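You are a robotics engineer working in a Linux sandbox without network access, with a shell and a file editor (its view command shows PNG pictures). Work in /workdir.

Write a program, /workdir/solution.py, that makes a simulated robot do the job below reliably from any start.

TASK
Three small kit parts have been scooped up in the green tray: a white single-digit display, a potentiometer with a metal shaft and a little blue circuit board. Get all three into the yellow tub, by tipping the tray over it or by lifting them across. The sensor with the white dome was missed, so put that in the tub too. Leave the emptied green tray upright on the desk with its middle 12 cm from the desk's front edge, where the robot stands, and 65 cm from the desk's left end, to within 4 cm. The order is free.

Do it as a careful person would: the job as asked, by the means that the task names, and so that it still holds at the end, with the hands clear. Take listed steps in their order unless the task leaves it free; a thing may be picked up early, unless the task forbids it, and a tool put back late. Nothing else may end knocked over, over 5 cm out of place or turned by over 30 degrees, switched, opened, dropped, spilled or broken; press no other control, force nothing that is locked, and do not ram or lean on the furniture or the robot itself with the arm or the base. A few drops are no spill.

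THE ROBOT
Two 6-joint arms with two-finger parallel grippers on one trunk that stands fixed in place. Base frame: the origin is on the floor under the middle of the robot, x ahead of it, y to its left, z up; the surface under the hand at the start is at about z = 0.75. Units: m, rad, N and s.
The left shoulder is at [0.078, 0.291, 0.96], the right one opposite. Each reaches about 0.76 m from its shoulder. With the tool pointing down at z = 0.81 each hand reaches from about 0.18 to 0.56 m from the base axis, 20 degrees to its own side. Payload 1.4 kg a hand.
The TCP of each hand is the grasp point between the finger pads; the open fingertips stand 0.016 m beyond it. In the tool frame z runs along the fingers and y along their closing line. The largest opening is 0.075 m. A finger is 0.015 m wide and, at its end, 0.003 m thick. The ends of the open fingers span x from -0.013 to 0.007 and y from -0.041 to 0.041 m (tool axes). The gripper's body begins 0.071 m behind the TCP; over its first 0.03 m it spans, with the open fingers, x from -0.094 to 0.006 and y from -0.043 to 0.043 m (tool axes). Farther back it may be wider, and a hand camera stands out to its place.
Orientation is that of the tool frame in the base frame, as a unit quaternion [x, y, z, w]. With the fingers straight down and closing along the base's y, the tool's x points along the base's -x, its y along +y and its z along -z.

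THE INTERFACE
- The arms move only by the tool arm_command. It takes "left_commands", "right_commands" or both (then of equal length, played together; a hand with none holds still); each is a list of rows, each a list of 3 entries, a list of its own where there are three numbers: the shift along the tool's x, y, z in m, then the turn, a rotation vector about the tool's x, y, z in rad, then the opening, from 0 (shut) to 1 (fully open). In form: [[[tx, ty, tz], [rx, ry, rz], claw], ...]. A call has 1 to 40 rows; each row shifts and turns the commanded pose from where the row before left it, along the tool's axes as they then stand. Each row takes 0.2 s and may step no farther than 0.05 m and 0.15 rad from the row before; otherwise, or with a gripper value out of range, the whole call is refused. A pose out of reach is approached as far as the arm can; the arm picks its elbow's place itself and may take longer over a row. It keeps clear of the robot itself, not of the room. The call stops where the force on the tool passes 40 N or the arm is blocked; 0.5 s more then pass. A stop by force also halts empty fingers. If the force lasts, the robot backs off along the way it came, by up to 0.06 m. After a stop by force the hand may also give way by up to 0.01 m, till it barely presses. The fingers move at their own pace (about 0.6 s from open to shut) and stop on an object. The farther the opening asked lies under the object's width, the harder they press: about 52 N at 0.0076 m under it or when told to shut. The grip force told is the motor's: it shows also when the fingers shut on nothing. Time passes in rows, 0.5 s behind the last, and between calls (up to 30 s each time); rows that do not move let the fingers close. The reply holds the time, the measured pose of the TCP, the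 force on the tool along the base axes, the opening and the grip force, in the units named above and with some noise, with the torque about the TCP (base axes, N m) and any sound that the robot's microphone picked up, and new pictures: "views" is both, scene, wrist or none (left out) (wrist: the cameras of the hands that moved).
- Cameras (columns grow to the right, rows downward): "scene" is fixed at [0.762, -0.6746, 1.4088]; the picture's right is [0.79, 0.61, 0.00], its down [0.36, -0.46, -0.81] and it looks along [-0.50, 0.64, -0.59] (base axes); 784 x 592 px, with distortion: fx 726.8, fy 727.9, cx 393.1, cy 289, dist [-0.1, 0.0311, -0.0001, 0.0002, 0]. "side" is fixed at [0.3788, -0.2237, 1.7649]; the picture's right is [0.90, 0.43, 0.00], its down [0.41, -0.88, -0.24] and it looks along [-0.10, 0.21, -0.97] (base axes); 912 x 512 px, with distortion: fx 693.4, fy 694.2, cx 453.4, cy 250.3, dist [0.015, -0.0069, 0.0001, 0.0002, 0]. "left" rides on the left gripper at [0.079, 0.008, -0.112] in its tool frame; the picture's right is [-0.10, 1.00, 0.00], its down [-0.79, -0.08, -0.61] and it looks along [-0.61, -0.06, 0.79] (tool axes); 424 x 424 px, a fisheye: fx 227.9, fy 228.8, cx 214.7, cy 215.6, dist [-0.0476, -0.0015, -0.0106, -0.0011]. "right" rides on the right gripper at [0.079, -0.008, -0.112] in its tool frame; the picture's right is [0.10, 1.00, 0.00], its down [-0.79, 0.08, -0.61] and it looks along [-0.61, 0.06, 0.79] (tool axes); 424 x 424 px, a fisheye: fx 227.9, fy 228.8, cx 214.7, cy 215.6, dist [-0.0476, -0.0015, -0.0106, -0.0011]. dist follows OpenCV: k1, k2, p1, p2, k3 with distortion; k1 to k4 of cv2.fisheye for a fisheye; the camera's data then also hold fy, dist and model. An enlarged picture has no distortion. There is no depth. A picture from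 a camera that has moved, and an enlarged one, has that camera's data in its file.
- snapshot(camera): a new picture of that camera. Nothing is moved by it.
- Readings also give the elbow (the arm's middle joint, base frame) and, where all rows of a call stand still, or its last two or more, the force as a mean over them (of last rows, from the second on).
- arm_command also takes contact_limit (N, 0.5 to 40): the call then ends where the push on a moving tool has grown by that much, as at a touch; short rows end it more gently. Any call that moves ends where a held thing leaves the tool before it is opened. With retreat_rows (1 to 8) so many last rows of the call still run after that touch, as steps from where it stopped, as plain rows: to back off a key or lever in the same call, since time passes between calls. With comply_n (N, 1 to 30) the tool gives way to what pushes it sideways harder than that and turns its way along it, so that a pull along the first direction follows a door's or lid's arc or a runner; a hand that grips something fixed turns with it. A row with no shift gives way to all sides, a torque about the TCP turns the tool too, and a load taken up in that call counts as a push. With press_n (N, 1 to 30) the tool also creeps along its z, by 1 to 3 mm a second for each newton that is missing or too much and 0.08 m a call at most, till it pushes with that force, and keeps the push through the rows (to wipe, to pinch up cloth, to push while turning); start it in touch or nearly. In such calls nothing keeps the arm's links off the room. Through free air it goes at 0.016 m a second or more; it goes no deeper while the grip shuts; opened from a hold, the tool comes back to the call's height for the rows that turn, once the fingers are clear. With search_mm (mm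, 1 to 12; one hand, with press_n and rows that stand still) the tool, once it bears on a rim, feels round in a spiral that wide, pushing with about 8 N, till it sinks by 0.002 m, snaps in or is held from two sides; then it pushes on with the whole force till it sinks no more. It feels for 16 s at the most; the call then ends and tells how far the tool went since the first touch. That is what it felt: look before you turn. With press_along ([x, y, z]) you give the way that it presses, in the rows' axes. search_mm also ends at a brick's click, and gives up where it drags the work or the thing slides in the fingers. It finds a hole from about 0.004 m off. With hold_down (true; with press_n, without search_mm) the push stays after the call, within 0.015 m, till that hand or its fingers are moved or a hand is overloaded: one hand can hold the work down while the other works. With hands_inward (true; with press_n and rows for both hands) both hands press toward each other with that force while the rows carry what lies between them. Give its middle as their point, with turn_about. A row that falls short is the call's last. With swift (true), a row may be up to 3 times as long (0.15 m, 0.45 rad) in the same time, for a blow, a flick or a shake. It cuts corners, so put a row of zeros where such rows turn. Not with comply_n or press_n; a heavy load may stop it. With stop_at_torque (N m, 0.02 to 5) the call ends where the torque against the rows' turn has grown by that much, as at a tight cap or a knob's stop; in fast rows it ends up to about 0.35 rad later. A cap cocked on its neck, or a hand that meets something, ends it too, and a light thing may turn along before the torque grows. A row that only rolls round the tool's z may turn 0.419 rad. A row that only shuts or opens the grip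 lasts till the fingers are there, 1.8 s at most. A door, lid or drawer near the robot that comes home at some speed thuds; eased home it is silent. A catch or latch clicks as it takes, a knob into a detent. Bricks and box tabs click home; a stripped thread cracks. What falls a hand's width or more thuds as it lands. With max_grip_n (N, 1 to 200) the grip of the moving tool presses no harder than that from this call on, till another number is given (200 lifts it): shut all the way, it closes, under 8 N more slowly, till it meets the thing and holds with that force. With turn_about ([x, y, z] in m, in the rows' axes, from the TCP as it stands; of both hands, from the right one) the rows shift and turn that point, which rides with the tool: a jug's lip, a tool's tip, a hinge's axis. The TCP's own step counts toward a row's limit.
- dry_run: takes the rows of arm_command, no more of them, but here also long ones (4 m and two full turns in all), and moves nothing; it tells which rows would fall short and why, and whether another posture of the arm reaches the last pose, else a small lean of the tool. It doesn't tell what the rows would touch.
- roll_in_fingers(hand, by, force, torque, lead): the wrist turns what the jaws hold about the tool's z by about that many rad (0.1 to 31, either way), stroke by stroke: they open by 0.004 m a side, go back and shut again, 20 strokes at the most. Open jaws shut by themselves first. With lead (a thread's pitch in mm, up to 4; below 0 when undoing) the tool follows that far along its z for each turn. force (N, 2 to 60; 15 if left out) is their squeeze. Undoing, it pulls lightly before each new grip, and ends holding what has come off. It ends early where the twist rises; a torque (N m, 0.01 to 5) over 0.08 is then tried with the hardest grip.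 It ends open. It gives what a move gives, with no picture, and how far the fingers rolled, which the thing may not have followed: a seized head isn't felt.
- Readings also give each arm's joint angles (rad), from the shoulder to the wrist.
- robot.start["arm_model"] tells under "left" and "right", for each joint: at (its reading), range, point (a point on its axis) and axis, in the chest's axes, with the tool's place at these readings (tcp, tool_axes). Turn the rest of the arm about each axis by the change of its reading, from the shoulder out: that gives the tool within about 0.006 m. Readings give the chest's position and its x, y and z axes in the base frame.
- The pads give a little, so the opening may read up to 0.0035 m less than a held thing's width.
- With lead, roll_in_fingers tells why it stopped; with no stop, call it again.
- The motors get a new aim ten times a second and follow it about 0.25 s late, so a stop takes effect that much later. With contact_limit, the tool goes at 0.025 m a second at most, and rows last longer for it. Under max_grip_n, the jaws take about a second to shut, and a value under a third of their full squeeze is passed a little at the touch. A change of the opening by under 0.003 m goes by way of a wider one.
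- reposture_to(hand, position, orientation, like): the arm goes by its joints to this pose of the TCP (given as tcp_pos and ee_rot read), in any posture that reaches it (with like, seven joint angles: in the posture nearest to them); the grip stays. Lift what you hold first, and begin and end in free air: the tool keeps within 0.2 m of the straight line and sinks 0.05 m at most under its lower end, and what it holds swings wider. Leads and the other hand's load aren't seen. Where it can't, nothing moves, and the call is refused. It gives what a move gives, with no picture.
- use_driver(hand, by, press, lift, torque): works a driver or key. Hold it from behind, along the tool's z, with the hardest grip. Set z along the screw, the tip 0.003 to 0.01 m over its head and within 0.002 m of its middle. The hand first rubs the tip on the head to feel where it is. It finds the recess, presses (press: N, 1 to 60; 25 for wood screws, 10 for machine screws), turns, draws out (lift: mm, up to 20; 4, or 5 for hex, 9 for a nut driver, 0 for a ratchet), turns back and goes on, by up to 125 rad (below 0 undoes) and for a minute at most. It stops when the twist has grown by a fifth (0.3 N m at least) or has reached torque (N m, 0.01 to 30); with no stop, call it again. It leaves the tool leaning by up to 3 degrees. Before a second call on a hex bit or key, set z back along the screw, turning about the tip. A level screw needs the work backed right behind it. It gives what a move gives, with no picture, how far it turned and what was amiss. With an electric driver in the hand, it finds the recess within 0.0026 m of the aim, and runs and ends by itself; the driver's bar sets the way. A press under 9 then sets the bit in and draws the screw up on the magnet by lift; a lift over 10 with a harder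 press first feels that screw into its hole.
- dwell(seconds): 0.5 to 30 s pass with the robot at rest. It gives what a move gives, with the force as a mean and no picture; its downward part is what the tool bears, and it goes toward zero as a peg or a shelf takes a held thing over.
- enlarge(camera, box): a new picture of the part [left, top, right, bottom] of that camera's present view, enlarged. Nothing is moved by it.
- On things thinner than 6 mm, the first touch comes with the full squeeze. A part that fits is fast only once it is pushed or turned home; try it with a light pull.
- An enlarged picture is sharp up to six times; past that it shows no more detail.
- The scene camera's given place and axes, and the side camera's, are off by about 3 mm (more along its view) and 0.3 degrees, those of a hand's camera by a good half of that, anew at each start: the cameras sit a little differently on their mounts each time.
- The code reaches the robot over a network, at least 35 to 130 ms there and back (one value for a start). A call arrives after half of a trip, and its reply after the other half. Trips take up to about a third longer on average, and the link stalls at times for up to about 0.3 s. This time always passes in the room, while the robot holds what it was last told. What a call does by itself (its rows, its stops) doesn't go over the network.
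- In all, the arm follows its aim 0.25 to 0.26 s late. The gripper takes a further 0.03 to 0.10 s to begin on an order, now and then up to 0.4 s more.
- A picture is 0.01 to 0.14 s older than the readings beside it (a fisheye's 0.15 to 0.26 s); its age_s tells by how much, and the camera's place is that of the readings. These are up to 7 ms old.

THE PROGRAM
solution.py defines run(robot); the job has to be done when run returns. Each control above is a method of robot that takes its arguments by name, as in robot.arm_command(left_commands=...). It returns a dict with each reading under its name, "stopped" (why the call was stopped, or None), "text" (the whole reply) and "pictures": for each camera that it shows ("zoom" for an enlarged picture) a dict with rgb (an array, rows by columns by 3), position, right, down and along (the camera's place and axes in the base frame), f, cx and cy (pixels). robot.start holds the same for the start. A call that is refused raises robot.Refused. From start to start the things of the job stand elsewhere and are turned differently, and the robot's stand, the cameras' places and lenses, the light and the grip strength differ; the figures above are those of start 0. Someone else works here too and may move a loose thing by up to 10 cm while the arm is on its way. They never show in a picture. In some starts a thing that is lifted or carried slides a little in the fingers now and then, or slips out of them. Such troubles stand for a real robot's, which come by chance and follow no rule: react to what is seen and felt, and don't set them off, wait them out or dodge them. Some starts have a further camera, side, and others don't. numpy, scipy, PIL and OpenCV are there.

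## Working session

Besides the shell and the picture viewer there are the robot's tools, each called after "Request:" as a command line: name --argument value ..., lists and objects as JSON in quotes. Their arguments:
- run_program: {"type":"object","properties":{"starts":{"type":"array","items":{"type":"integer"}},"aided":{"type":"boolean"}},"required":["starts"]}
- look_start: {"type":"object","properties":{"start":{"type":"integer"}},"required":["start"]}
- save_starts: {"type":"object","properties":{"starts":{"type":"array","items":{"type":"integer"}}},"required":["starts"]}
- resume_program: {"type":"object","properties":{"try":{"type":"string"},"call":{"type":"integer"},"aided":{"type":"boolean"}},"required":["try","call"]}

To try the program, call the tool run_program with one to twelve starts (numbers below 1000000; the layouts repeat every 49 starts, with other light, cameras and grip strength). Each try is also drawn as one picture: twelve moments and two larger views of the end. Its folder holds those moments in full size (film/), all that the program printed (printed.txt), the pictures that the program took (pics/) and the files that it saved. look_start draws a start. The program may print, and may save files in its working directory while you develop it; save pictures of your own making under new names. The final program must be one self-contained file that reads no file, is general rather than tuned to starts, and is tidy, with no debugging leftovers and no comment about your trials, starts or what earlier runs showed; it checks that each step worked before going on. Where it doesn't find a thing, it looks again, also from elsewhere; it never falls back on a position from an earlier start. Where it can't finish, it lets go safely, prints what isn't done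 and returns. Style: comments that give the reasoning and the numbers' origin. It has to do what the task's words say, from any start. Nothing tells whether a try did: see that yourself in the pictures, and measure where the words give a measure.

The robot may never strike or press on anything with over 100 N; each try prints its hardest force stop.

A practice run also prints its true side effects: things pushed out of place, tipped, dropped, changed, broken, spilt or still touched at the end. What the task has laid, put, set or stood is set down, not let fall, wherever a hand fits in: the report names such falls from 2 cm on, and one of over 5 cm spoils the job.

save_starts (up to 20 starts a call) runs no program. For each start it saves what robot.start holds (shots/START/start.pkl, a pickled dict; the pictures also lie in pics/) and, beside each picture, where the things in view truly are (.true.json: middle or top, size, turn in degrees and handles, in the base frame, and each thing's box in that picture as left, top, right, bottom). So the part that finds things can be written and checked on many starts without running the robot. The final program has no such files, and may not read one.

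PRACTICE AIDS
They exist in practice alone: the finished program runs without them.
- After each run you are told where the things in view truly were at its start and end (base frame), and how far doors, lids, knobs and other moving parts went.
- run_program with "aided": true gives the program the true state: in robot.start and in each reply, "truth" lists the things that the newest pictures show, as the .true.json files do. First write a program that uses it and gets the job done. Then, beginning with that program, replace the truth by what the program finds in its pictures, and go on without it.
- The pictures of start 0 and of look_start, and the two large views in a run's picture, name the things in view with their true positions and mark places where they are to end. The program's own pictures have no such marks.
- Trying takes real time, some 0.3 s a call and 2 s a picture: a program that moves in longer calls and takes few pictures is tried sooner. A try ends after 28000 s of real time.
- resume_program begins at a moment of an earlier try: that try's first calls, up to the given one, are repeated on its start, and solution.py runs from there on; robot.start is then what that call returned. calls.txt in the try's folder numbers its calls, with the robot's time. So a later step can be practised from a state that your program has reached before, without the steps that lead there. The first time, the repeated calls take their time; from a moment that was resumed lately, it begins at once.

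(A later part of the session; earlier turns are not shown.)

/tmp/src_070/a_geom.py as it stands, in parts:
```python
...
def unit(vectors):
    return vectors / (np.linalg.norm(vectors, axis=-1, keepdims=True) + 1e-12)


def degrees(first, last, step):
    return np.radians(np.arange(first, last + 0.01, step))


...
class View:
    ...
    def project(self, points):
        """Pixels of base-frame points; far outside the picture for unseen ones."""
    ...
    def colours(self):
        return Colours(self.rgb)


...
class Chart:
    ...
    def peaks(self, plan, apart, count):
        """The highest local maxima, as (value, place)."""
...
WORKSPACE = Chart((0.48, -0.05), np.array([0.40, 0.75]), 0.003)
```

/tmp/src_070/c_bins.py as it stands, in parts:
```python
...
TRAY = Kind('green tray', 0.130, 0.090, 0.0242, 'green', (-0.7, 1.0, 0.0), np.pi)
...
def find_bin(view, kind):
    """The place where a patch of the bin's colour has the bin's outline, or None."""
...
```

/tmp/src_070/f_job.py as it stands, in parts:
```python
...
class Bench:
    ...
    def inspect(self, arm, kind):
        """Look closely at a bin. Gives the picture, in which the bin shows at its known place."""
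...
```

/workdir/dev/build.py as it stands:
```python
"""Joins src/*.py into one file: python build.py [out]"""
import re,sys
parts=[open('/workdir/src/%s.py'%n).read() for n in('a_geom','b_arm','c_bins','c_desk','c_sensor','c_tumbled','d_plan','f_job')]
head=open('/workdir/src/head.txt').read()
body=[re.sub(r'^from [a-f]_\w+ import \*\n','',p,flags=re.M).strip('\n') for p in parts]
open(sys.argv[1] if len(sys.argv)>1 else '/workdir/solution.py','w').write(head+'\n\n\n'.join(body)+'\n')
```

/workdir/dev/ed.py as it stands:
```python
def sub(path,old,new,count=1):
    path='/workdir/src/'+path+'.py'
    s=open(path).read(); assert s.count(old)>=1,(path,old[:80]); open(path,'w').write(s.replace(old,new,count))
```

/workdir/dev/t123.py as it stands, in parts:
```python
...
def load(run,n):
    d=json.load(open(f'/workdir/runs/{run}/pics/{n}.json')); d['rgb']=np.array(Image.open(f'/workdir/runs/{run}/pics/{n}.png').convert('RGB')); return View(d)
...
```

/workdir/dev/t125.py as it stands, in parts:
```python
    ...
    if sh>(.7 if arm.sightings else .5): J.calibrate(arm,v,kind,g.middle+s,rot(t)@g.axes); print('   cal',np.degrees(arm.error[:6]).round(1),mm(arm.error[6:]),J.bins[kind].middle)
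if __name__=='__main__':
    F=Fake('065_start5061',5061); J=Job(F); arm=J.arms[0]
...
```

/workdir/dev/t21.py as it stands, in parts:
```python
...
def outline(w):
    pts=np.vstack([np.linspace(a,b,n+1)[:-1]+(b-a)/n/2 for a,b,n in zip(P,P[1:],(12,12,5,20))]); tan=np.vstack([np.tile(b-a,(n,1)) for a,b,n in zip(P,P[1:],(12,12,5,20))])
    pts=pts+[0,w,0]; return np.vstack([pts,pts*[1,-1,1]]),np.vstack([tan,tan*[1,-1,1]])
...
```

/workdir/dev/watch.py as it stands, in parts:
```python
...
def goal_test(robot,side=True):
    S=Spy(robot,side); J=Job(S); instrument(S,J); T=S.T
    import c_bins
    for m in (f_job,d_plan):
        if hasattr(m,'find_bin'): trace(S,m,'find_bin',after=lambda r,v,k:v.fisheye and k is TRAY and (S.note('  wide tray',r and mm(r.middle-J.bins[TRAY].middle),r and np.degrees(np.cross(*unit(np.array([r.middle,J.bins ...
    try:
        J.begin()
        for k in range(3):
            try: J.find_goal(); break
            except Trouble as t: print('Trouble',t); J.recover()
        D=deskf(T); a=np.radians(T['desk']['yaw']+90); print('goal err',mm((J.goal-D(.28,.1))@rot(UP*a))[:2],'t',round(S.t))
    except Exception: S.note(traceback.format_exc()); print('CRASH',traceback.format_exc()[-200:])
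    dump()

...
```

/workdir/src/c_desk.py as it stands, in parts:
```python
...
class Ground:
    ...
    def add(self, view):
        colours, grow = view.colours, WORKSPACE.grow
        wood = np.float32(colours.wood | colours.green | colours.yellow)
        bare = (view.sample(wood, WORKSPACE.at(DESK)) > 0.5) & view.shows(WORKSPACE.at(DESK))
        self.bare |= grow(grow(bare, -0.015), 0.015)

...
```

```bash
cd /workdir; python - <<'E'
import numpy as np
R={7008:((.75,-.15),90,(.376,.146)),7012:((.7,-.15),90,(.338,.156)),7016:((.7,-.15),90,(.334,.147)),7020:((.7,-.15),90,(.351,.151)),7024:((.65,-.15),90,(.288,.153)),7028:((.424,-.566),135,(.376,-.096)),7032:((.75,-.1),90,(.392,.192)),7036:((.601,-.318),135,(.566,.165)),7040:((.389,-.53),135,(.425,-.132)),7044:((.65,-.2),90,(.285,.102)),7048:((.424,-.566),135,(.373,-.085)),7052:((.75,-.15),90,(.383,.142))}
for s,(d,a,t) in R.items():
    g=np.add(d,(-.37,.3) if a==90 else (-.0495,.4737)); print(s,round(1000*np.linalg.norm(g-t)))
E
ls runs/071_start7040/pics | grep png | tr '\n' ' '; python - <<'E'
import json,glob,numpy as np
for f in sorted(glob.glob('/workdir/runs/071_start7040/pics/*.json'))[:70]:
    d=json.load(open(f)); print(f.split('/')[-1],np.round(d['position'],3),np.round(d['along'],2))
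E
grep -n "def find_end" -A45 src/c_desk.py; grep -n "def find_front" -A45 src/c_desk.py
```

```text
7008 6
7012 10
7016 5
7020 21
7024 9
7028 4
7032 14
7036 17
7040 114
7044 5
7048 7
7052 9
000_left.png 000_right.png 000_scene.png 000_side.png 004_side.png 005_scene.png 006_zoom.png 007_zoom.png 008_side.png 009_scene.png 010_zoom.png 011_zoom.png 015_zoom.png 019_zoom.png 021_left.png 025_zoom.png 027_left.png 030_side.png 031_scene.png 032_zoom.png 033_zoom.png 037_left.png 041_zoom.png 045_left.png 049_zoom.png 053_left.png 057_zoom.png 061_left.png 063_left.png 066_zoom.png 069_left.png 073_zoom.png 076_side.png 077_scene.png 078_zoom.png 079_zoom.png 083_left.png 087_zoom.png 091_left.png 094_zoom.png 098_left.png 101_zoom.png 105_left.png 107_left.png 109_zoom.png 113_left.png 116_zoom.png 119_side.png 120_scene.png 121_zoom.png 122_zoom.png 126_left.png 129_zoom.png 133_left.png 136_zoom.png 140_left.png 143_zoom.png 147_left.png 149_left.png 151_zoom.png 154_left.png 158_zoom.png 160_side.png 161_scene.png 162_zoom.png 163_zoom.png 166_left.png 170_zoom.png 173_left.png 177_zoom.png 180_left.png 183_zoom.png 187_left.png 189_left.png 191_zoom.png 194_left.png 197_zoom.png 200_side.png 201_scene.png 202_zoom.png 203_zoom.png 206_left.png 209_zoom.png 213_left.png 216_zoom.png 219_left.png 223_zoom.png 226_left.png 228_left.png 230_zoom.png 233_left.png 237_zoom.png 239_side.png 240_scene.png 241_zoom.png 242_zoom.png 243_side.png 244_scene.png 245_zoom.png 246_zoom.png 249_zoom.png 252_zoom.png 254_right.png 257_zoom.png 259_right.png 262_side.png 263_scene.png 264_zoom.png 265_zoom.png 268_zoom.png 271_zoom.png 285_zoom.png 294_zoom.png 297_zoom.png 300_zoom.png 314_zoom.png 324_zoom.png 327_zoom.png 330_zoom.png 339_zoom.png 346_zoom.png 349_zoom.png 352_side.png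 353_scene.png 354_zoom.png 355_zoom.png 356_zoom.png 359_zoom.png 362_zoom.png 371_zoom.png 380_zoom.png 391_zoom.png 393_side.png 394_scene.png 395_zoom.png 396_zoom.png 000_left.json [ 0.193 -0.007  1.105] [ 0.61 -0.06 -0.79]
000_right.json [ 0.226 -0.308  1.103] [ 0.61  0.06 -0.79]
000_scene.json [ 0.81  -0.385  1.537] [-0.66  0.18 -0.73]
000_side.json [ 0.056 -0.263  1.722] [ 0.25  0.07 -0.96]
004_side.json [ 0.056 -0.263  1.722] [ 0.25  0.07 -0.96]
005_scene.json [ 0.81  -0.385  1.537] [-0.66  0.18 -0.73]
006_zoom.json [ 0.056 -0.263  1.722] [ 0.25  0.07 -0.96]
007_zoom.json [ 0.056 -0.263  1.722] [ 0.25  0.07 -0.96]
008_side.json [ 0.056 -0.263  1.722] [ 0.25  0.07 -0.96]
009_scene.json [ 0.81  -0.385  1.537] [-0.66  0.18 -0.73]
010_zoom.json [ 0.056 -0.263  1.722] [ 0.25  0.07 -0.96]
011_zoom.json [ 0.056 -0.263  1.722] [ 0.25  0.07 -0.96]
015_zoom.json [0.141 0.41  1.04 ] [ 0.59  0.61 -0.53]
019_zoom.json [ 0.349 -0.027  0.937] [ 0.54 -0.72 -0.43]
021_left.json [ 0.349 -0.027  0.937] [ 0.54 -0.72 -0.43]
025_zoom.json [ 0.194 -0.062  0.992] [ 0.2  -0.75 -0.64]
027_left.json [ 0.194 -0.062  0.992] [ 0.2  -0.75 -0.64]
030_side.json [ 0.056 -0.263  1.722] [ 0.25  0.07 -0.96]
031_scene.json [ 0.81  -0.385  1.537] [-0.66  0.18 -0.73]
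032_zoom.json [ 0.056 -0.263  1.722] [ 0.25  0.07 -0.96]
033_zoom.json [ 0.056 -0.263  1.722] [ 0.25  0.07 -0.96]
037_left.json [0.318 0.361 1.129] [ 0.7  -0.49 -0.52]
041_zoom.json [ 0.351 -0.023  0.941] [ 0.53 -0.73 -0.43]
045_left.json [0.259 0.31  1.129] [ 0.7  -0.48 -0.53]
049_zoom.json [ 0.352 -0.024  0.945] [ 0.54 -0.73 -0.43]
053_left.json [0.314 0.363 1.131] [ 0.71 -0.48 -0.52]
057_zoom.json [ 0.351 -0.026  0.939] [ 0.53 -0.73 -0.43]
061_left.json [0.289 0.214 1.13 ] [ 0.55 -0.65 -0.52]
063_left.json [0.29  0.214 1.13 ] [ 0.55 -0.65 -0.52]
066_zoom.json [0.29  0.214 1.13 ] [ 0.55 -0.65 -0.52]
069_left.json [0.312 0.366 1.129] [ 0.71 -0.47 -0.52]
073_zoom.json [ 0.35  -0.024  0.939] [ 0.53 -0.73 -0.43]
076_side.json [ 0.056 -0.263  1.722] [ 0.25  0.07 -0.96]
077_scene.json [ 0.81  -0.385  1.537] [-0.66  0.18 -0.73]
078_zoom.json [ 0.056 -0.263  1.722] [ 0.25  0.07 -0.96]
079_zoom.json [ 0.056 -0.263  1.722] [ 0.25  0.07 -0.96]
083_left.json [0.314 0.365 1.129] [ 0.7  -0.49 -0.52]
087_zoom.json [ 0.353 -0.025  0.942] [ 0.53 -0.73 -0.43]
091_left.json [0.257 0.312 1.127] [ 0.71 -0.49 -0.51]
094_zoom.json [ 0.35  -0.026  0.941] [ 0.53 -0.73 -0.43]
098_left.json [0.315 0.366 1.128] [ 0.7  -0.49 -0.52]
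101_zoom.json [ 0.352 -0.026  0.939] [ 0.53 -0.73 -0.43]
105_left.json [0.287 0.214 1.131] [ 0.56 -0.66 -0.51]
107_left.json [0.287 0.214 1.131] [ 0.56 -0.66 -0.51]
109_zoom.json [0.287 0.214 1.131] [ 0.56 -0.66 -0.51]
113_left.json [0.312 0.364 1.13 ] [ 0.7  -0.48 -0.54]
116_zoom.json [ 0.351 -0.026  0.942] [ 0.54 -0.73 -0.42]
119_side.json [ 0.056 -0.263  1.722] [ 0.25  0.07 -0.96]
120_scene.json [ 0.81  -0.385  1.537] [-0.66  0.18 -0.73]
121_zoom.json [ 0.056 -0.263  1.722] [ 0.25  0.07 -0.96]
122_zoom.json [ 0.056 -0.263  1.722] [ 0.25  0.07 -0.96]
126_left.json [0.316 0.363 1.129] [ 0.7  -0.49 -0.52]
129_zoom.json [ 0.352 -0.025  0.939] [ 0.54 -0.73 -0.42]
133_left.json [0.262 0.312 1.134] [ 0.71 -0.48 -0.52]
136_zoom.json [ 0.347 -0.025  0.935] [ 0.53 -0.73 -0.43]
140_left.json [0.314 0.366 1.131] [ 0.71 -0.48 -0.52]
143_zoom.json [ 0.351 -0.027  0.942] [ 0.54 -0.73 -0.42]
147_left.json [0.289 0.213 1.128] [ 0.55 -0.66 -0.52]
149_left.json [0.289 0.213 1.128] [ 0.55 -0.66 -0.52]
151_zoom.json [0.289 0.213 1.128] [ 0.55 -0.66 -0.52]
154_left.json [0.313 0.364 1.13 ] [ 0.7  -0.48 -0.53]
158_zoom.json [ 0.353 -0.026  0.941] [ 0.54 -0.73 -0.42]
160_side.json [ 0.056 -0.263  1.722] [ 0.25  0.07 -0.96]
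161_scene.json [ 0.81  -0.385  1.537] [-0.66  0.18 -0.73]
162_zoom.json [ 0.056 -0.263  1.722] [ 0.25  0.07 -0.96]
163_zoom.json [ 0.056 -0.263  1.722] [ 0.25  0.07 -0.96]
166_left.json [0.316 0.365 1.13 ] [ 0.7  -0.49 -0.52]
170_zoom.json [ 0.349 -0.025  0.94 ] [ 0.54 -0.73 -0.42]
173_left.json [0.26  0.313 1.131] [ 0.7  -0.48 -0.52]
177_zoom.json [ 0.353 -0.025  0.94 ] [ 0.54 -0.73 -0.43]
227:def find_end(view, front, first, last, band):
228-    """How far left of the front edge's point the desk ends, or None. The wood's colour drifts
229-    with the light, so the end is the first change within `band` along the bare front strip."""
230-    left = np.arange(first, last, 0.003)
231-    points = front.at(np.arange(0.02, 0.19, 0.005), left[:, None])
232-    redder, deeper = tints(view, front.at(0.15, first - 0.1))
233-    # Beyond the end all is yellower, paler and lighter; together that makes 4 or more.
234-    wooden = view.sample(redder / 0.02 + deeper / 0.05 - view.colours.shade / 0.08, points)
235-    hiding = ndimage.binary_dilation(view.colours.green | view.colours.yellow | (view.hand > 0), iterations=4)
236-    seen = view.shows(points) & (view.sample(np.float32(hiding), points) < 0.5)
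237-    seen &= seen.sum(1, keepdims=True) >= 10
238-    steps = round(band / 0.003)
239-    falls = np.nan_to_num(drop(np.ma.median(np.ma.array(wooden, mask=~seen), 1).filled(np.nan), steps))
240-    ends = left[(falls > 3) & (falls == ndimage.maximum_filter1d(falls, 2 * steps - 1))]
241-    return ends[0] if len(ends) else None
203:def find_front(view, tray):
204-    """The straight line between tray and robot that best parts the desk from all else."""
205-    # Right round the tray, the monitor's glare on the wood would make a poor sample of it.
206-    redder, deeper = tints(view, tray.middle + [0, 0.2, 0])
207-    # Floor and walls are yellower than the desk by 0.06 to 0.1, and the robot is far paler.
208-    desk = np.clip((redder + 0.07) / 0.06, 0, 1) * np.clip((deeper + 0.25) / 0.1, 0, 1)
209-    back, along = np.arange(0.02, 0.6, 0.003)[:, None], np.arange(-0.6, 0.6, 0.012)[:, None]
210-
211-    def edge(inward):
212-        feet = np.r_[tray.middle[:2], DESK] - back * heading(inward)
213-        points = feet[:, None] + along * heading(inward + np.pi / 2)
214-        framed, clear = (ndimage.minimum_filter1d(mask, 17, 0, mode='constant') for mask in (
215-            view.sample(view.hand, points, outside=1.0) < 0.1, past_beam(view.position, points)))
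216-        # An edge under the beam's front is hard to tell from the beam itself, so there it
217-        # counts about half. The desk cannot reach to within 0.1 m of the robot's column.
218-        under = robot_distance(points + 0.08 * UP) < 0.02
219-        weights = framed * np.maximum(clear, 0.55 * under) * (points @ heading(inward) > 0.1)
220-        lengths = 0.012 * (drop(view.sample(desk, points), 8) * weights).sum(1)
221-        return Edge(inward, feet[lengths.argmax()], lengths.max())
222-
223-    rough = max(map(edge, degrees(-72, 72, 4)), key=lambda one: one.length)
224-    return max(map(edge, rough.inward + degrees(-3, 3, 0.5)), key=lambda one: one.length)
225-
226-
227-def find_end(view, front, first, last, band):
228-    """How far left of the front edge's point the desk ends, or None. The wood's colour drifts
229-    with the light, so the end is the first change within `band` along the bare front strip."""
230-    left = np.arange(first, last, 0.003)
231-    points = front.at(np.arange(0.02, 0.19, 0.005), left[:, None])
232-    redder, deeper = tints(view, front.at(0.15, first - 0.1))
233-    # Beyond the end all is yellower, paler and lighter; together that makes 4 or more.
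234-    wooden = view.sample(redder / 0.02 + deeper / 0.05 - view.colours.shade / 0.08, points)
235-    hiding = ndimage.binary_dilation(view.colours.green | view.colours.yellow | (view.hand > 0), iterations=4)
236-    seen = view.shows(points) & (view.sample(np.float32(hiding), points) < 0.5)
237-    seen &= seen.sum(1, keepdims=True) >= 10
238-    steps = round(band / 0.003)
239-    falls = np.nan_to_num(drop(np.ma.median(np.ma.array(wooden, mask=~seen), 1).filled(np.nan), steps))
240-    ends = left[(falls > 3) & (falls == ndimage.maximum_filter1d(falls, 2 * steps - 1))]
241-    return ends[0] if len(ends) else None
```

View /workdir/runs/071_start7040/film.png

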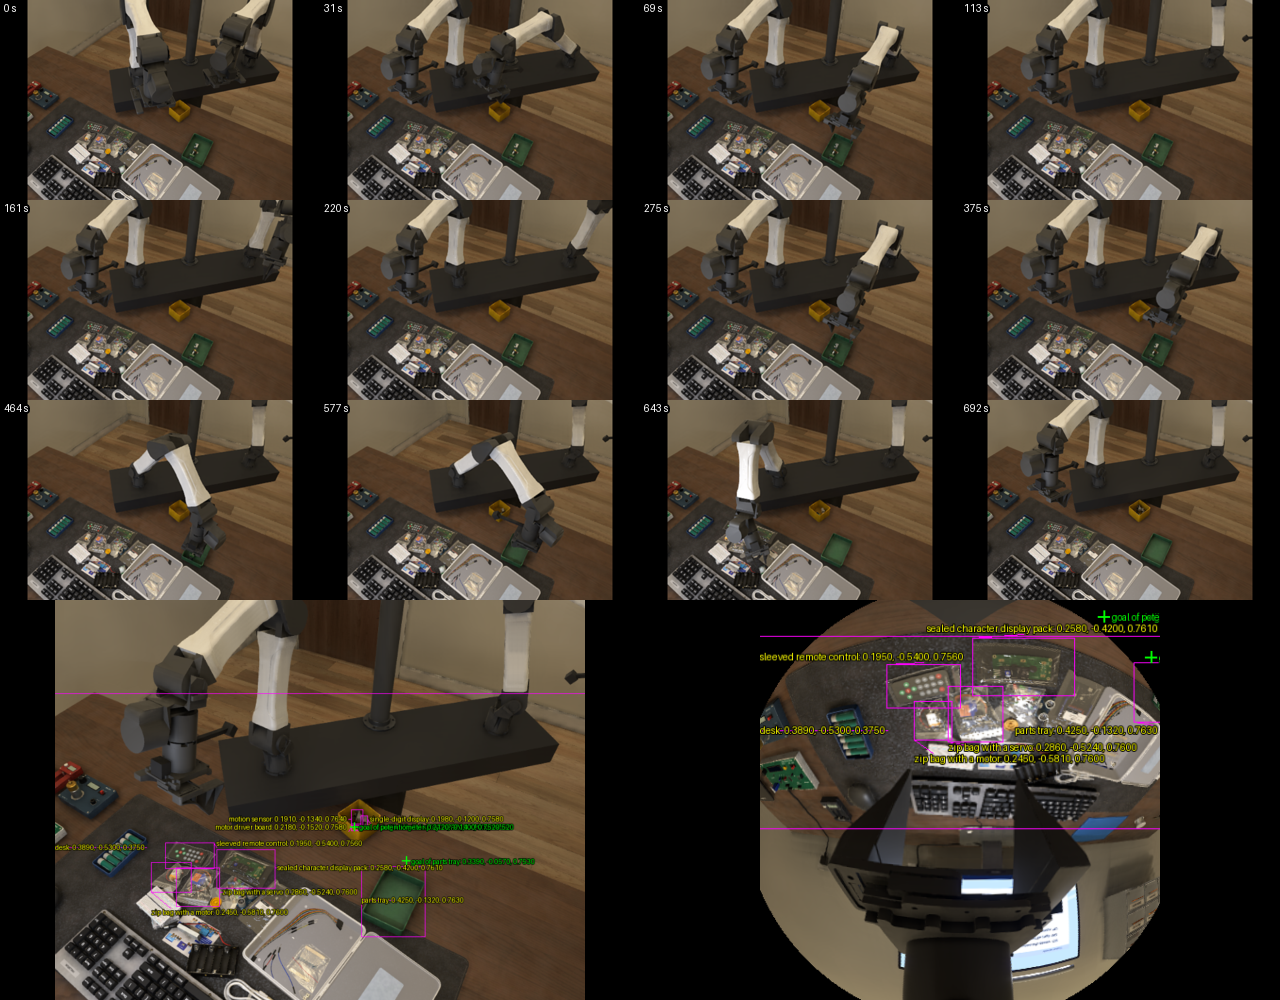

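```bash
cd /workdir/dev; cat > t132.py <<'E'
from t125 import *
run='071_start7040'
ims=[Image.open(f'/workdir/runs/{run}/pics/{n}.png').convert('RGB').resize((424,424)) for n in('037_left','045_left','061_left','063_left','066_zoom','041_zoom')]
o=Image.new('RGB',(1272,848))
for k,i in enumerate(ims): o.paste(i,(424*(k%3),424*(k//3)))
o.save('/tmp/m.png')
for n in('037_left','045_left','053_left','061_left','063_left','069_left'):
    v=load(run,n); b=find_bin(v,TRAY); print(n,b and b.middle.round(3),b and np.degrees(np.cross(*unit(np.array([b.middle,[.426,-.129,b.middle[2]]])-v.position))).round(2))
E
python t132.py; grep -n "def find_bin" -B2 -A50 ../src/c_bins.py
```

```text
037_left [ 0.424 -0.141  0.774] [ 0.61 -0.08  0.3 ]
045_left None None
053_left [ 0.424 -0.135  0.774] [ 0.29 -0.08  0.2 ]
061_left [ 0.422 -0.126  0.774] [-0.27 -0.35  0.23]
063_left [ 0.422 -0.127  0.774] [-0.16 -0.35  0.28]
069_left [ 0.424 -0.134  0.774] [ 0.29 -0.08  0.2 ]
66-
67-
68:def find_bin(view, kind):
69-    """The place where a patch of the bin's colour has the bin's outline, or None."""
70-    top = DESK + kind.height
71-    if view.position[2] < top + 0.03:
72-        return None
73-    colour = getattr(view.colours, kind.colour).astype(np.float32)
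74-    # Wood speaks against the bin; other colours may be contents, a label or a finger.
75-    votes = colour - 0.9 * view.colours.wood - 0.1 * (1 - colour)
76-    spread = cv2.blur(view.sample(colour, WORKSPACE.at(top)),
77-                      (int(kind.width / WORKSPACE.cell),) * 2)
78-    best_score, best = 0.4, None
79-    for share, place in WORKSPACE.peaks(spread, 0.05, 3):
80-        if share < 0.3:
81-            break
82-        chart = Chart(place, 0.14, 0.0015)
83-        plan, coloured = (view.sample(image, chart.at(top)) for image in (votes, colour))
84-        for yaw in np.arange(0, kind.period, np.radians(3)):
85-            shape = Bin(kind, place, yaw).silhouette(view, chart, top)
86-            ring = cv2.dilate(shape, chart.disc(0.012)) - shape
87-            scores = (cv2.filter2D(plan, -1, np.float32(shape), borderType=0)
88-                      - cv2.filter2D(coloured, -1, np.float32(ring), borderType=0)) / shape.sum()
89-            if scores.max() > best_score:
90-                best_score = scores.max()
91-                best = Bin(kind, chart.xy[np.unravel_index(scores.argmax(), scores.shape)], yaw, True)
92-    return best
93-
94-
95-def fit_rim(view, guess, level):
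96-    """Fit the rim to the picture's ridges. Gives the turn about its middle, the shift and
97-    the share of the rim that was found. `level` is for a camera whose tilt is known."""
98-    ridge = ndimage.gaussian_filter(view.rgb @ np.float32(guess.kind.ridge), 0.7)
99-    points, normals = guess.rim()
100-    ends = abs(normals @ guess.axes[:, 0]) > 0.5
101-    rim = Outline(view, guess.middle, points - guess.middle, normals, np.cross(normals, UP),
102-                  [0.01, 0.01, 0.1, 0.02, 0.02, 0.0005] if level else [0.1, 0.1, 0.1, 0.02, 0.02, 0.02])
103-    # A hand is mostly about 4 degrees off. A desk that seems tilted like that also meets the
104-    # line of sight nearer or farther, so each start is moved along that line to suit.
105-    sight = guess.middle - view.position
106-    tilts = 0.07 * heading(np.arctan2(sight[1], sight[0]) + np.radians([90, -90, 0, 180, 45, -45, 135, -135]))
107-    best_motion, best_share = np.zeros(6), 0.0
108-    for tilt in [np.zeros(3), *([] if level else tilts)]:
109-        rim.motion = np.r_[tilt, sight * (sight[2] / (sight @ rot(tilt)[:, 2]) - 1)]
110-        for reach in (0.010, 0.006, 0.003, 0.0015, 0.001):
111-            # The rim's top is a stripe that is brighter than what lies on either side of it.
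112-            # Where the outer wall is turned away, its edge against the desk is plainer still.
113-            across = partial(rim.profiles, ridge, reach)
114-            rise, fall = across(-0.0004) - across(0.0004), across(0.0004 - WALL) - across(-0.0004 - WALL)
115-            skyline = dot(view.position - rim.placed(rim.arms), normals) < 0.003
116-            fitting = rim.snap(np.minimum(rise, fall) + 0.3 * (rise + fall)
117-                               + skyline[:, None] * np.maximum(rise, 0), reach, 2) < 0.00025
118-        # Two parallel sides alone would leave the bin free to slide along them.
```

View /tmp/m.png

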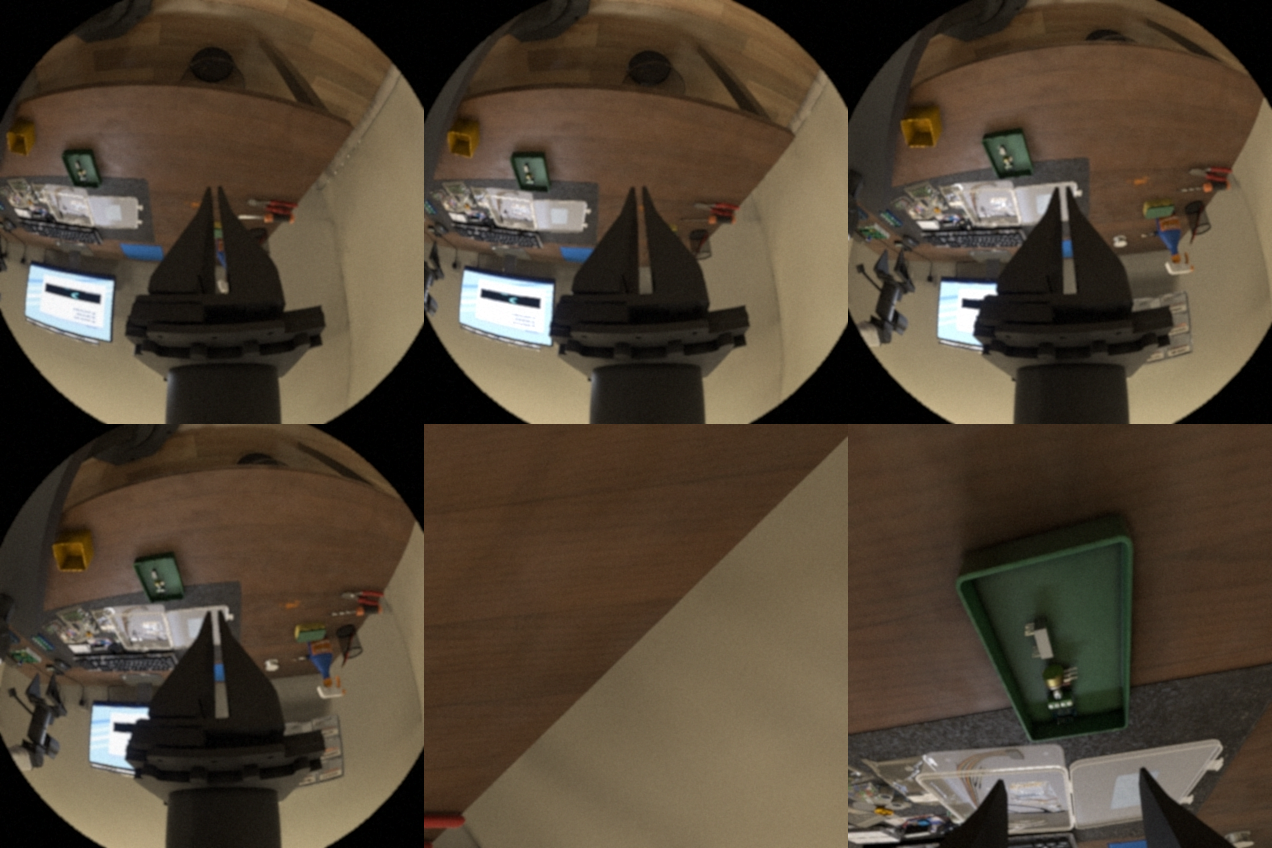

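```bash
cd /workdir/dev; grep -n "class Colours" -A42 ../src/a_geom.py; grep -n "    def look" -A22 ../src/b_arm.py; cat > t133.py <<'E'
from t125 import *
import c_bins,inspect,re
src=inspect.getsource(c_bins.find_bin).replace('def find_bin','def fb').replace('best_score, best = 0.4, None','best_score, best = -9, None').replace('share < 0.3','share < 0.1').replace('return best\n','return best,best_score,[round(float(s),2) for s,_ in WORKSPACE.peaks(spread, 0.05, 3)]\n')
ns=dict(vars(c_bins)); exec(src,ns); fb=ns['fb']
if __name__=='__main__':
  run='071_start7040'; o=Image.new('RGB',(1280,640))
  for k,n in enumerate(('037_left','045_left','053_left','061_left')):
    v=load(run,n); b,s,p=fb(v,TRAY); print(n,b.middle.round(3),round(float(s),2),p)
    c=v.project(np.array([.426,-.129,.77])) if hasattr(v,'project') else None
    x,y=map(int,np.ravel(c)[:2]); sl=np.s_[y-32:y+32,x-32:x+32]
    im=np.array(Image.open(f'/workdir/runs/{run}/pics/{n}.png').convert('RGB'))
    m=np.dstack([v.colours.wood,v.colours.green,0*v.colours.green]).astype(np.uint8)*255
    o.paste(Image.fromarray(np.clip(im[sl]*2.0,0,255).astype(np.uint8)).resize((320,320),0),(320*k,0)); o.paste(Image.fromarray(m[sl]).resize((320,320),0),(320*k,320))
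  o.save('/tmp/m.png')
E
python t133.py
```

```text
182:class Colours:
183-    """A picture's colours as logarithmic ratios, which shade leaves almost alone."""
184-
185-    def __init__(self, rgb):
186-        # The small offset keeps the grain of black pixels from counting as colour.
187-        self.rgb = cv2.GaussianBlur(rgb, (0, 0), 0.8).astype(np.float32) + 2
188-        red, green, blue = np.moveaxis(self.rgb, -1, 0)
189-        self.light = self.rgb.max(-1)
190-        self.shade = np.log(self.rgb.mean(-1) + 6)
191-        self.red, self.blue = np.log(red / green), np.log(blue / green)
192-        # (red, blue) is near (-0.3, -0.4) on the tray, (0.4, -1 or less) on the tub,
193-        # (0.3, -0.4) on wood and (0, -0.1) on white things, each give or take 0.13.
194-        # The limits lie between these.
195-        lit = self.light > 14
196-        self.green = lit & (self.red < -0.12) & (self.blue < -0.18)
197-        self.yellow = lit & (self.red > 0.15) & (self.blue < -0.72)
198-        self.wood = lit & (self.red > 0.17) & (self.blue < -0.2) & ~self.yellow
199-        self.grey = (abs(self.red) < 0.17) & (abs(self.blue + 0.09) < 0.2)
200-
201-
202-class Outline:
203-    """Points on a thing's edges, as offsets from its middle, that are turned and shifted
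204-    until they lie on the edges of a picture. `leeway` is the likely size of that motion."""
205-
206-    def __init__(self, view, middle, arms, normals, tangents, leeway):
207-        self.view, self.middle, self.leeway = view, middle, np.array(leeway)
208-        self.arms, self.normals, self.tangents = arms, normals, tangents
209-        self.motion = np.zeros(6)
210-
211-    def placed(self, offsets, motion=None):
212-        motion = self.motion if motion is None else motion
213-        return self.middle + motion[3:] + offsets @ rot(motion[:3]).T
214-
215-    def profiles(self, image, reach, outward):
216-        """The image across each edge, `reach` to either side of a line moved `outward`."""
217-        across = np.linspace(-reach, reach, 61)[:, None] + outward
218-        return self.view.sample(image, self.placed(self.arms[:, None] + self.normals[:, None] * across), np.nan)
219-
220-    def snap(self, strength, reach, least):
221-        """Move to where each profile is strongest. Tells by how much (m) each point misses."""
222-        view, strength = self.view, np.nan_to_num(strength)
223-        peak, last = strength.argmax(1), strength.shape[1] - 1
224-        found = (strength.max(1) > least) & (peak > 0) & (peak < last)
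330:    def look(self, point=None, radius=None):
331-        """A picture from the hand: the whole view, or enlarged round a point."""
332-        # A picture is up to 0.26 s old, so the arm first rests for longer than that.
333-        self.reading = self.robot.dwell(seconds=0.5)
334-        box = None if point is None else self.camera(*self.pose).box_around(point, radius)
335-        view = take_picture(self.robot, self.side, box)
336-        turn, shift = self._misreading()
337-        view.move(turn, shift + self.pose[1] @ self.eye_error, self.read_pose[0])
338-        view.hand = self._shadow(view)
339-        return view
340-
341-    def _shadow(self, view):
342-        """The pixels in which the hand itself shows, with 2 mm to spare."""
343-        place, axes = self.pose
344-        rays = view.rays(np.moveaxis(np.indices(view.size[::-1] // 2)[::-1], 0, -1) * 2) @ axes
345-        eye = (view.position - place) @ axes
346-        hand = rays[..., 2] < 0.05
347-        for z in np.linspace(-0.1, 0.016, 40):
348-            x, y, _ = np.moveaxis(eye + rays * (z - eye[2]) / np.maximum(rays[..., 2:], 0.05), -1, 0)
349-            if z < STATIONS[0]:
350-                hand |= (x < 0.016) & (abs(y) < 0.055)
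351-            else:
352-                hand |= ((x < 0.008) & (x > np.interp(z, STATIONS, SLANTED_EDGE) - 0.002)
037_left [ 0.424 -0.141  0.774] 0.42 [0.45, 0.07, 0.07]
045_left [ 0.423 -0.13   0.774] 0.28 [0.33, 0.25]
053_left [ 0.424 -0.135  0.774] 0.42 [0.45, 0.42, 0.03]
061_left [ 0.422 -0.126  0.774] 0.6 [0.61, 0.39, 0.01]
```

View /tmp/m.png

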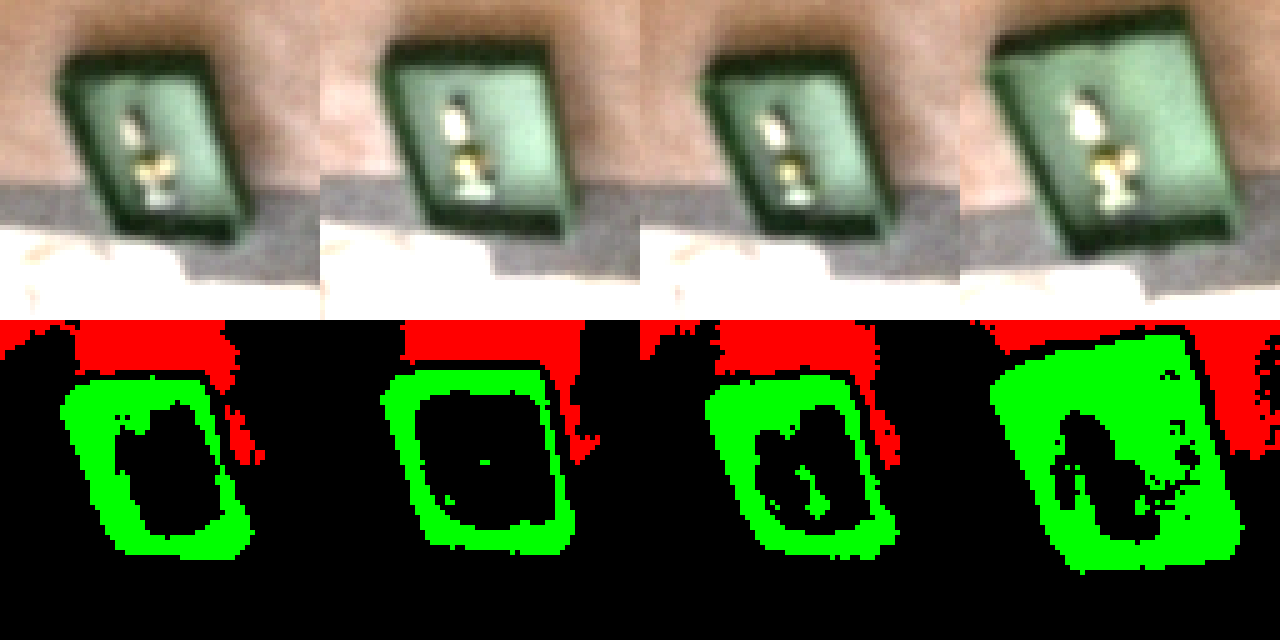

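```bash
cd /workdir/dev; cat > /tmp/e2.py <<'E'
from ed import sub
sub('c_bins','''def find_bin(view, kind):
    """The place where a patch of the bin's colour has the bin's outline, or None."""''','''def find_bin(view, kind, least=0.4):
    """The place where a patch of the bin's colour has the bin's outline, or None. The patch
    has to fill about the share `least` of that outline."""''')
sub('c_bins',"best_score, best = 0.4, None","best_score, best = least, None")
sub('c_bins',"if share < 0.3:","if share < 0.75 * least:")
sub('f_job',"""        seen = find_bin(eye, TRAY)
""","""        # Glare can pale the tray's whole floor; its walls alone fill about a quarter of it.
        seen = find_bin(eye, TRAY) or find_bin(eye, TRAY, 0.15)
""")
E
PYTHONPATH=. python /tmp/e2.py; cd /workdir; python dev/build.py; python /tmp/unused.py; python -c "import solution"; awk 'length>120' solution.py; cp solution.py /tmp/final_072.py; cp -r src /tmp/src_072; diff /tmp/final_070.py solution.py
sed -i 's/after=lambda r,v,k:v.fisheye/after=lambda r,v,k,*a:v.fisheye/' dev/watch.py; grep -n "'find_bin'" dev/watch.py | cut -c1-200
printf "import sys\nsys.path.insert(0,'/workdir/dev')\nimport watch\ndef run(robot):\n    watch.goal_test(robot)\n" > solution.py
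```

```text
[]
751,752c751,753
< def find_bin(view, kind):
<     """The place where a patch of the bin's colour has the bin's outline, or None."""
---
> def find_bin(view, kind, least=0.4):
>     """The place where a patch of the bin's colour has the bin's outline, or None. The patch
>     has to fill about the share `least` of that outline."""
761c762
<     best_score, best = 0.4, None
---
>     best_score, best = least, None
763c764
<         if share < 0.3:
---
>         if share < 0.75 * least:
1937c1938,1939
<         seen = find_bin(eye, TRAY)
---
>         # Glare can pale the tray's whole floor; its walls alone fill about a quarter of it.
>         seen = find_bin(eye, TRAY) or find_bin(eye, TRAY, 0.15)
314:        if hasattr(m,'find_bin'): trace(S,m,'find_bin',after=lambda r,v,k,*a:v.fisheye and k is TRAY and (S.note('  wide tray',r and mm(r.middle-J.bins[TRAY].middle),r and np.degrees(np.cross(*uni
```

Request:
run_program --starts '[7040]' --aided true

```text
start 7040: the program ran to its end; ended at 69 s after 47 calls; force stops 0; side effects: none; picture: runs/072_start7040/film.png
truly, at the start (base frame, m): motion sensor middle [0.433, -0.443, 0.764], turned -79.0 degrees; spent cell tub top [0.213, -0.139, 0.752], turned -64.0 degrees; motor driver board middle [0.45, -0.167, 0.76], turned -135.0 degrees; single-digit display middle [0.404, -0.126, 0.759], turned -135.0 degrees; potentiometer middle [0.432, -0.142, 0.762], turned -135.0 degrees; parts tray middle [0.426, -0.129, 0.763], turned -45.0 degrees; desk middle [0.389, -0.53, 0.375], turned -135.0 degrees; sealed controller board pack middle [0.372, -0.385, 0.76], turned -45.0 degrees; spent cell tub middle [0.213, -0.139, 0.775], turned -64.0 degrees; sealed character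 display pack middle [0.258, -0.42, 0.761], turned -45.0 degrees; jumper wire middle [0.427, -0.327, 0.755], turned -45.0 degrees; jumper wire middle [0.433, -0.328, 0.755], turned -45.0 degrees; ultrasonic sensor middle [0.345, -0.427, 0.759], turned -150.0 degrees; rainbow ribbon cable middle [0.459, -0.343, 0.766], turned -45.0 degrees; sealed diode pack middle [0.321, -0.461, 0.758], turned -45.0 degrees; clear kit box middle [0.476, -0.333, 0.77], turned -52.0 degrees
truly, at the end (base frame, m): motion sensor middle [0.433, -0.443, 0.764], turned -79.0 degrees; spent cell tub top [0.213, -0.139, 0.752], turned -64.0 degrees; motor driver board middle [0.45, -0.167, 0.76], turned -135.0 degrees; single-digit display middle [0.404, -0.126, 0.759], turned -135.0 degrees; potentiometer middle [0.432, -0.142, 0.762], turned -135.0 degrees; parts tray middle [0.426, -0.129, 0.763], turned -45.0 degrees; desk middle [0.389, -0.53, 0.375], turned -135.0 degrees; zip bag with a servo middle [0.286, -0.524, 0.76], turned -45.0 degrees; sealed character display pack middle [0.258, -0.42, 0.761], turned -45.0 degrees; sleeved remote control middle [0.195, -0.54, 0.756], turned 147.0 degrees; remote down key middle [0.187, -0.553, 0.759], slid to -0.0 (shut 0.0, open 0.0); remote right key middle [0.174, -0.555, 0.759], slid to -0.0 (shut 0.0, open 0.0); remote ok key middle [0.182, -0.562, 0.759], slid to -0.0 (shut 0.0, open 0.0); remote left key middle [0.191, -0.569, 0.759], slid to -0.0 (shut 0.0, open 0.0); zip bag with a motor middle [0.245, -0.581, 0.76], turned -45.0 degrees; remote up key middle [0.177, -0.57, 0.759], slid to -0.0 (shut 0.0, open 0.0)
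truly, parts that move: remote hash key slides from 0 (shut) to 0 (open) mm: -0 at the start, -0 to -0 on the way, -0 at the end; remote zero key slides from 0 (shut) to 0 (open) mm: -0 at the start, -0 to -0 on the way, -0 at the end; remote star key slides from 0 (shut) to 0 (open) mm: -0 at the start, -0 to -0 on the way, -0 at the end; remote nine key slides from 0 (shut) to 0 (open) mm: -0 at the start, -0 to -0 on the way, -0 at the end; remote eight key slides from 0 (shut) to 0 (open) mm: -0 at the start, -0 to -0 on the way, -0 at the end; remote seven key slides from 0 (shut) to 0 (open) mm: -0 at the start, -0 to -0 on the way, -0 at the end; remote six key slides from 0 (shut) to 0 (open) mm: -0 at the start, -0 to -0 on the way, -0 at the end; remote five key slides from 0 (shut) to 0 (open) mm: -0 at the start, -0 to -0 on the way, -0 at the end
goal err [ 2.9 -3.3] t 66
```

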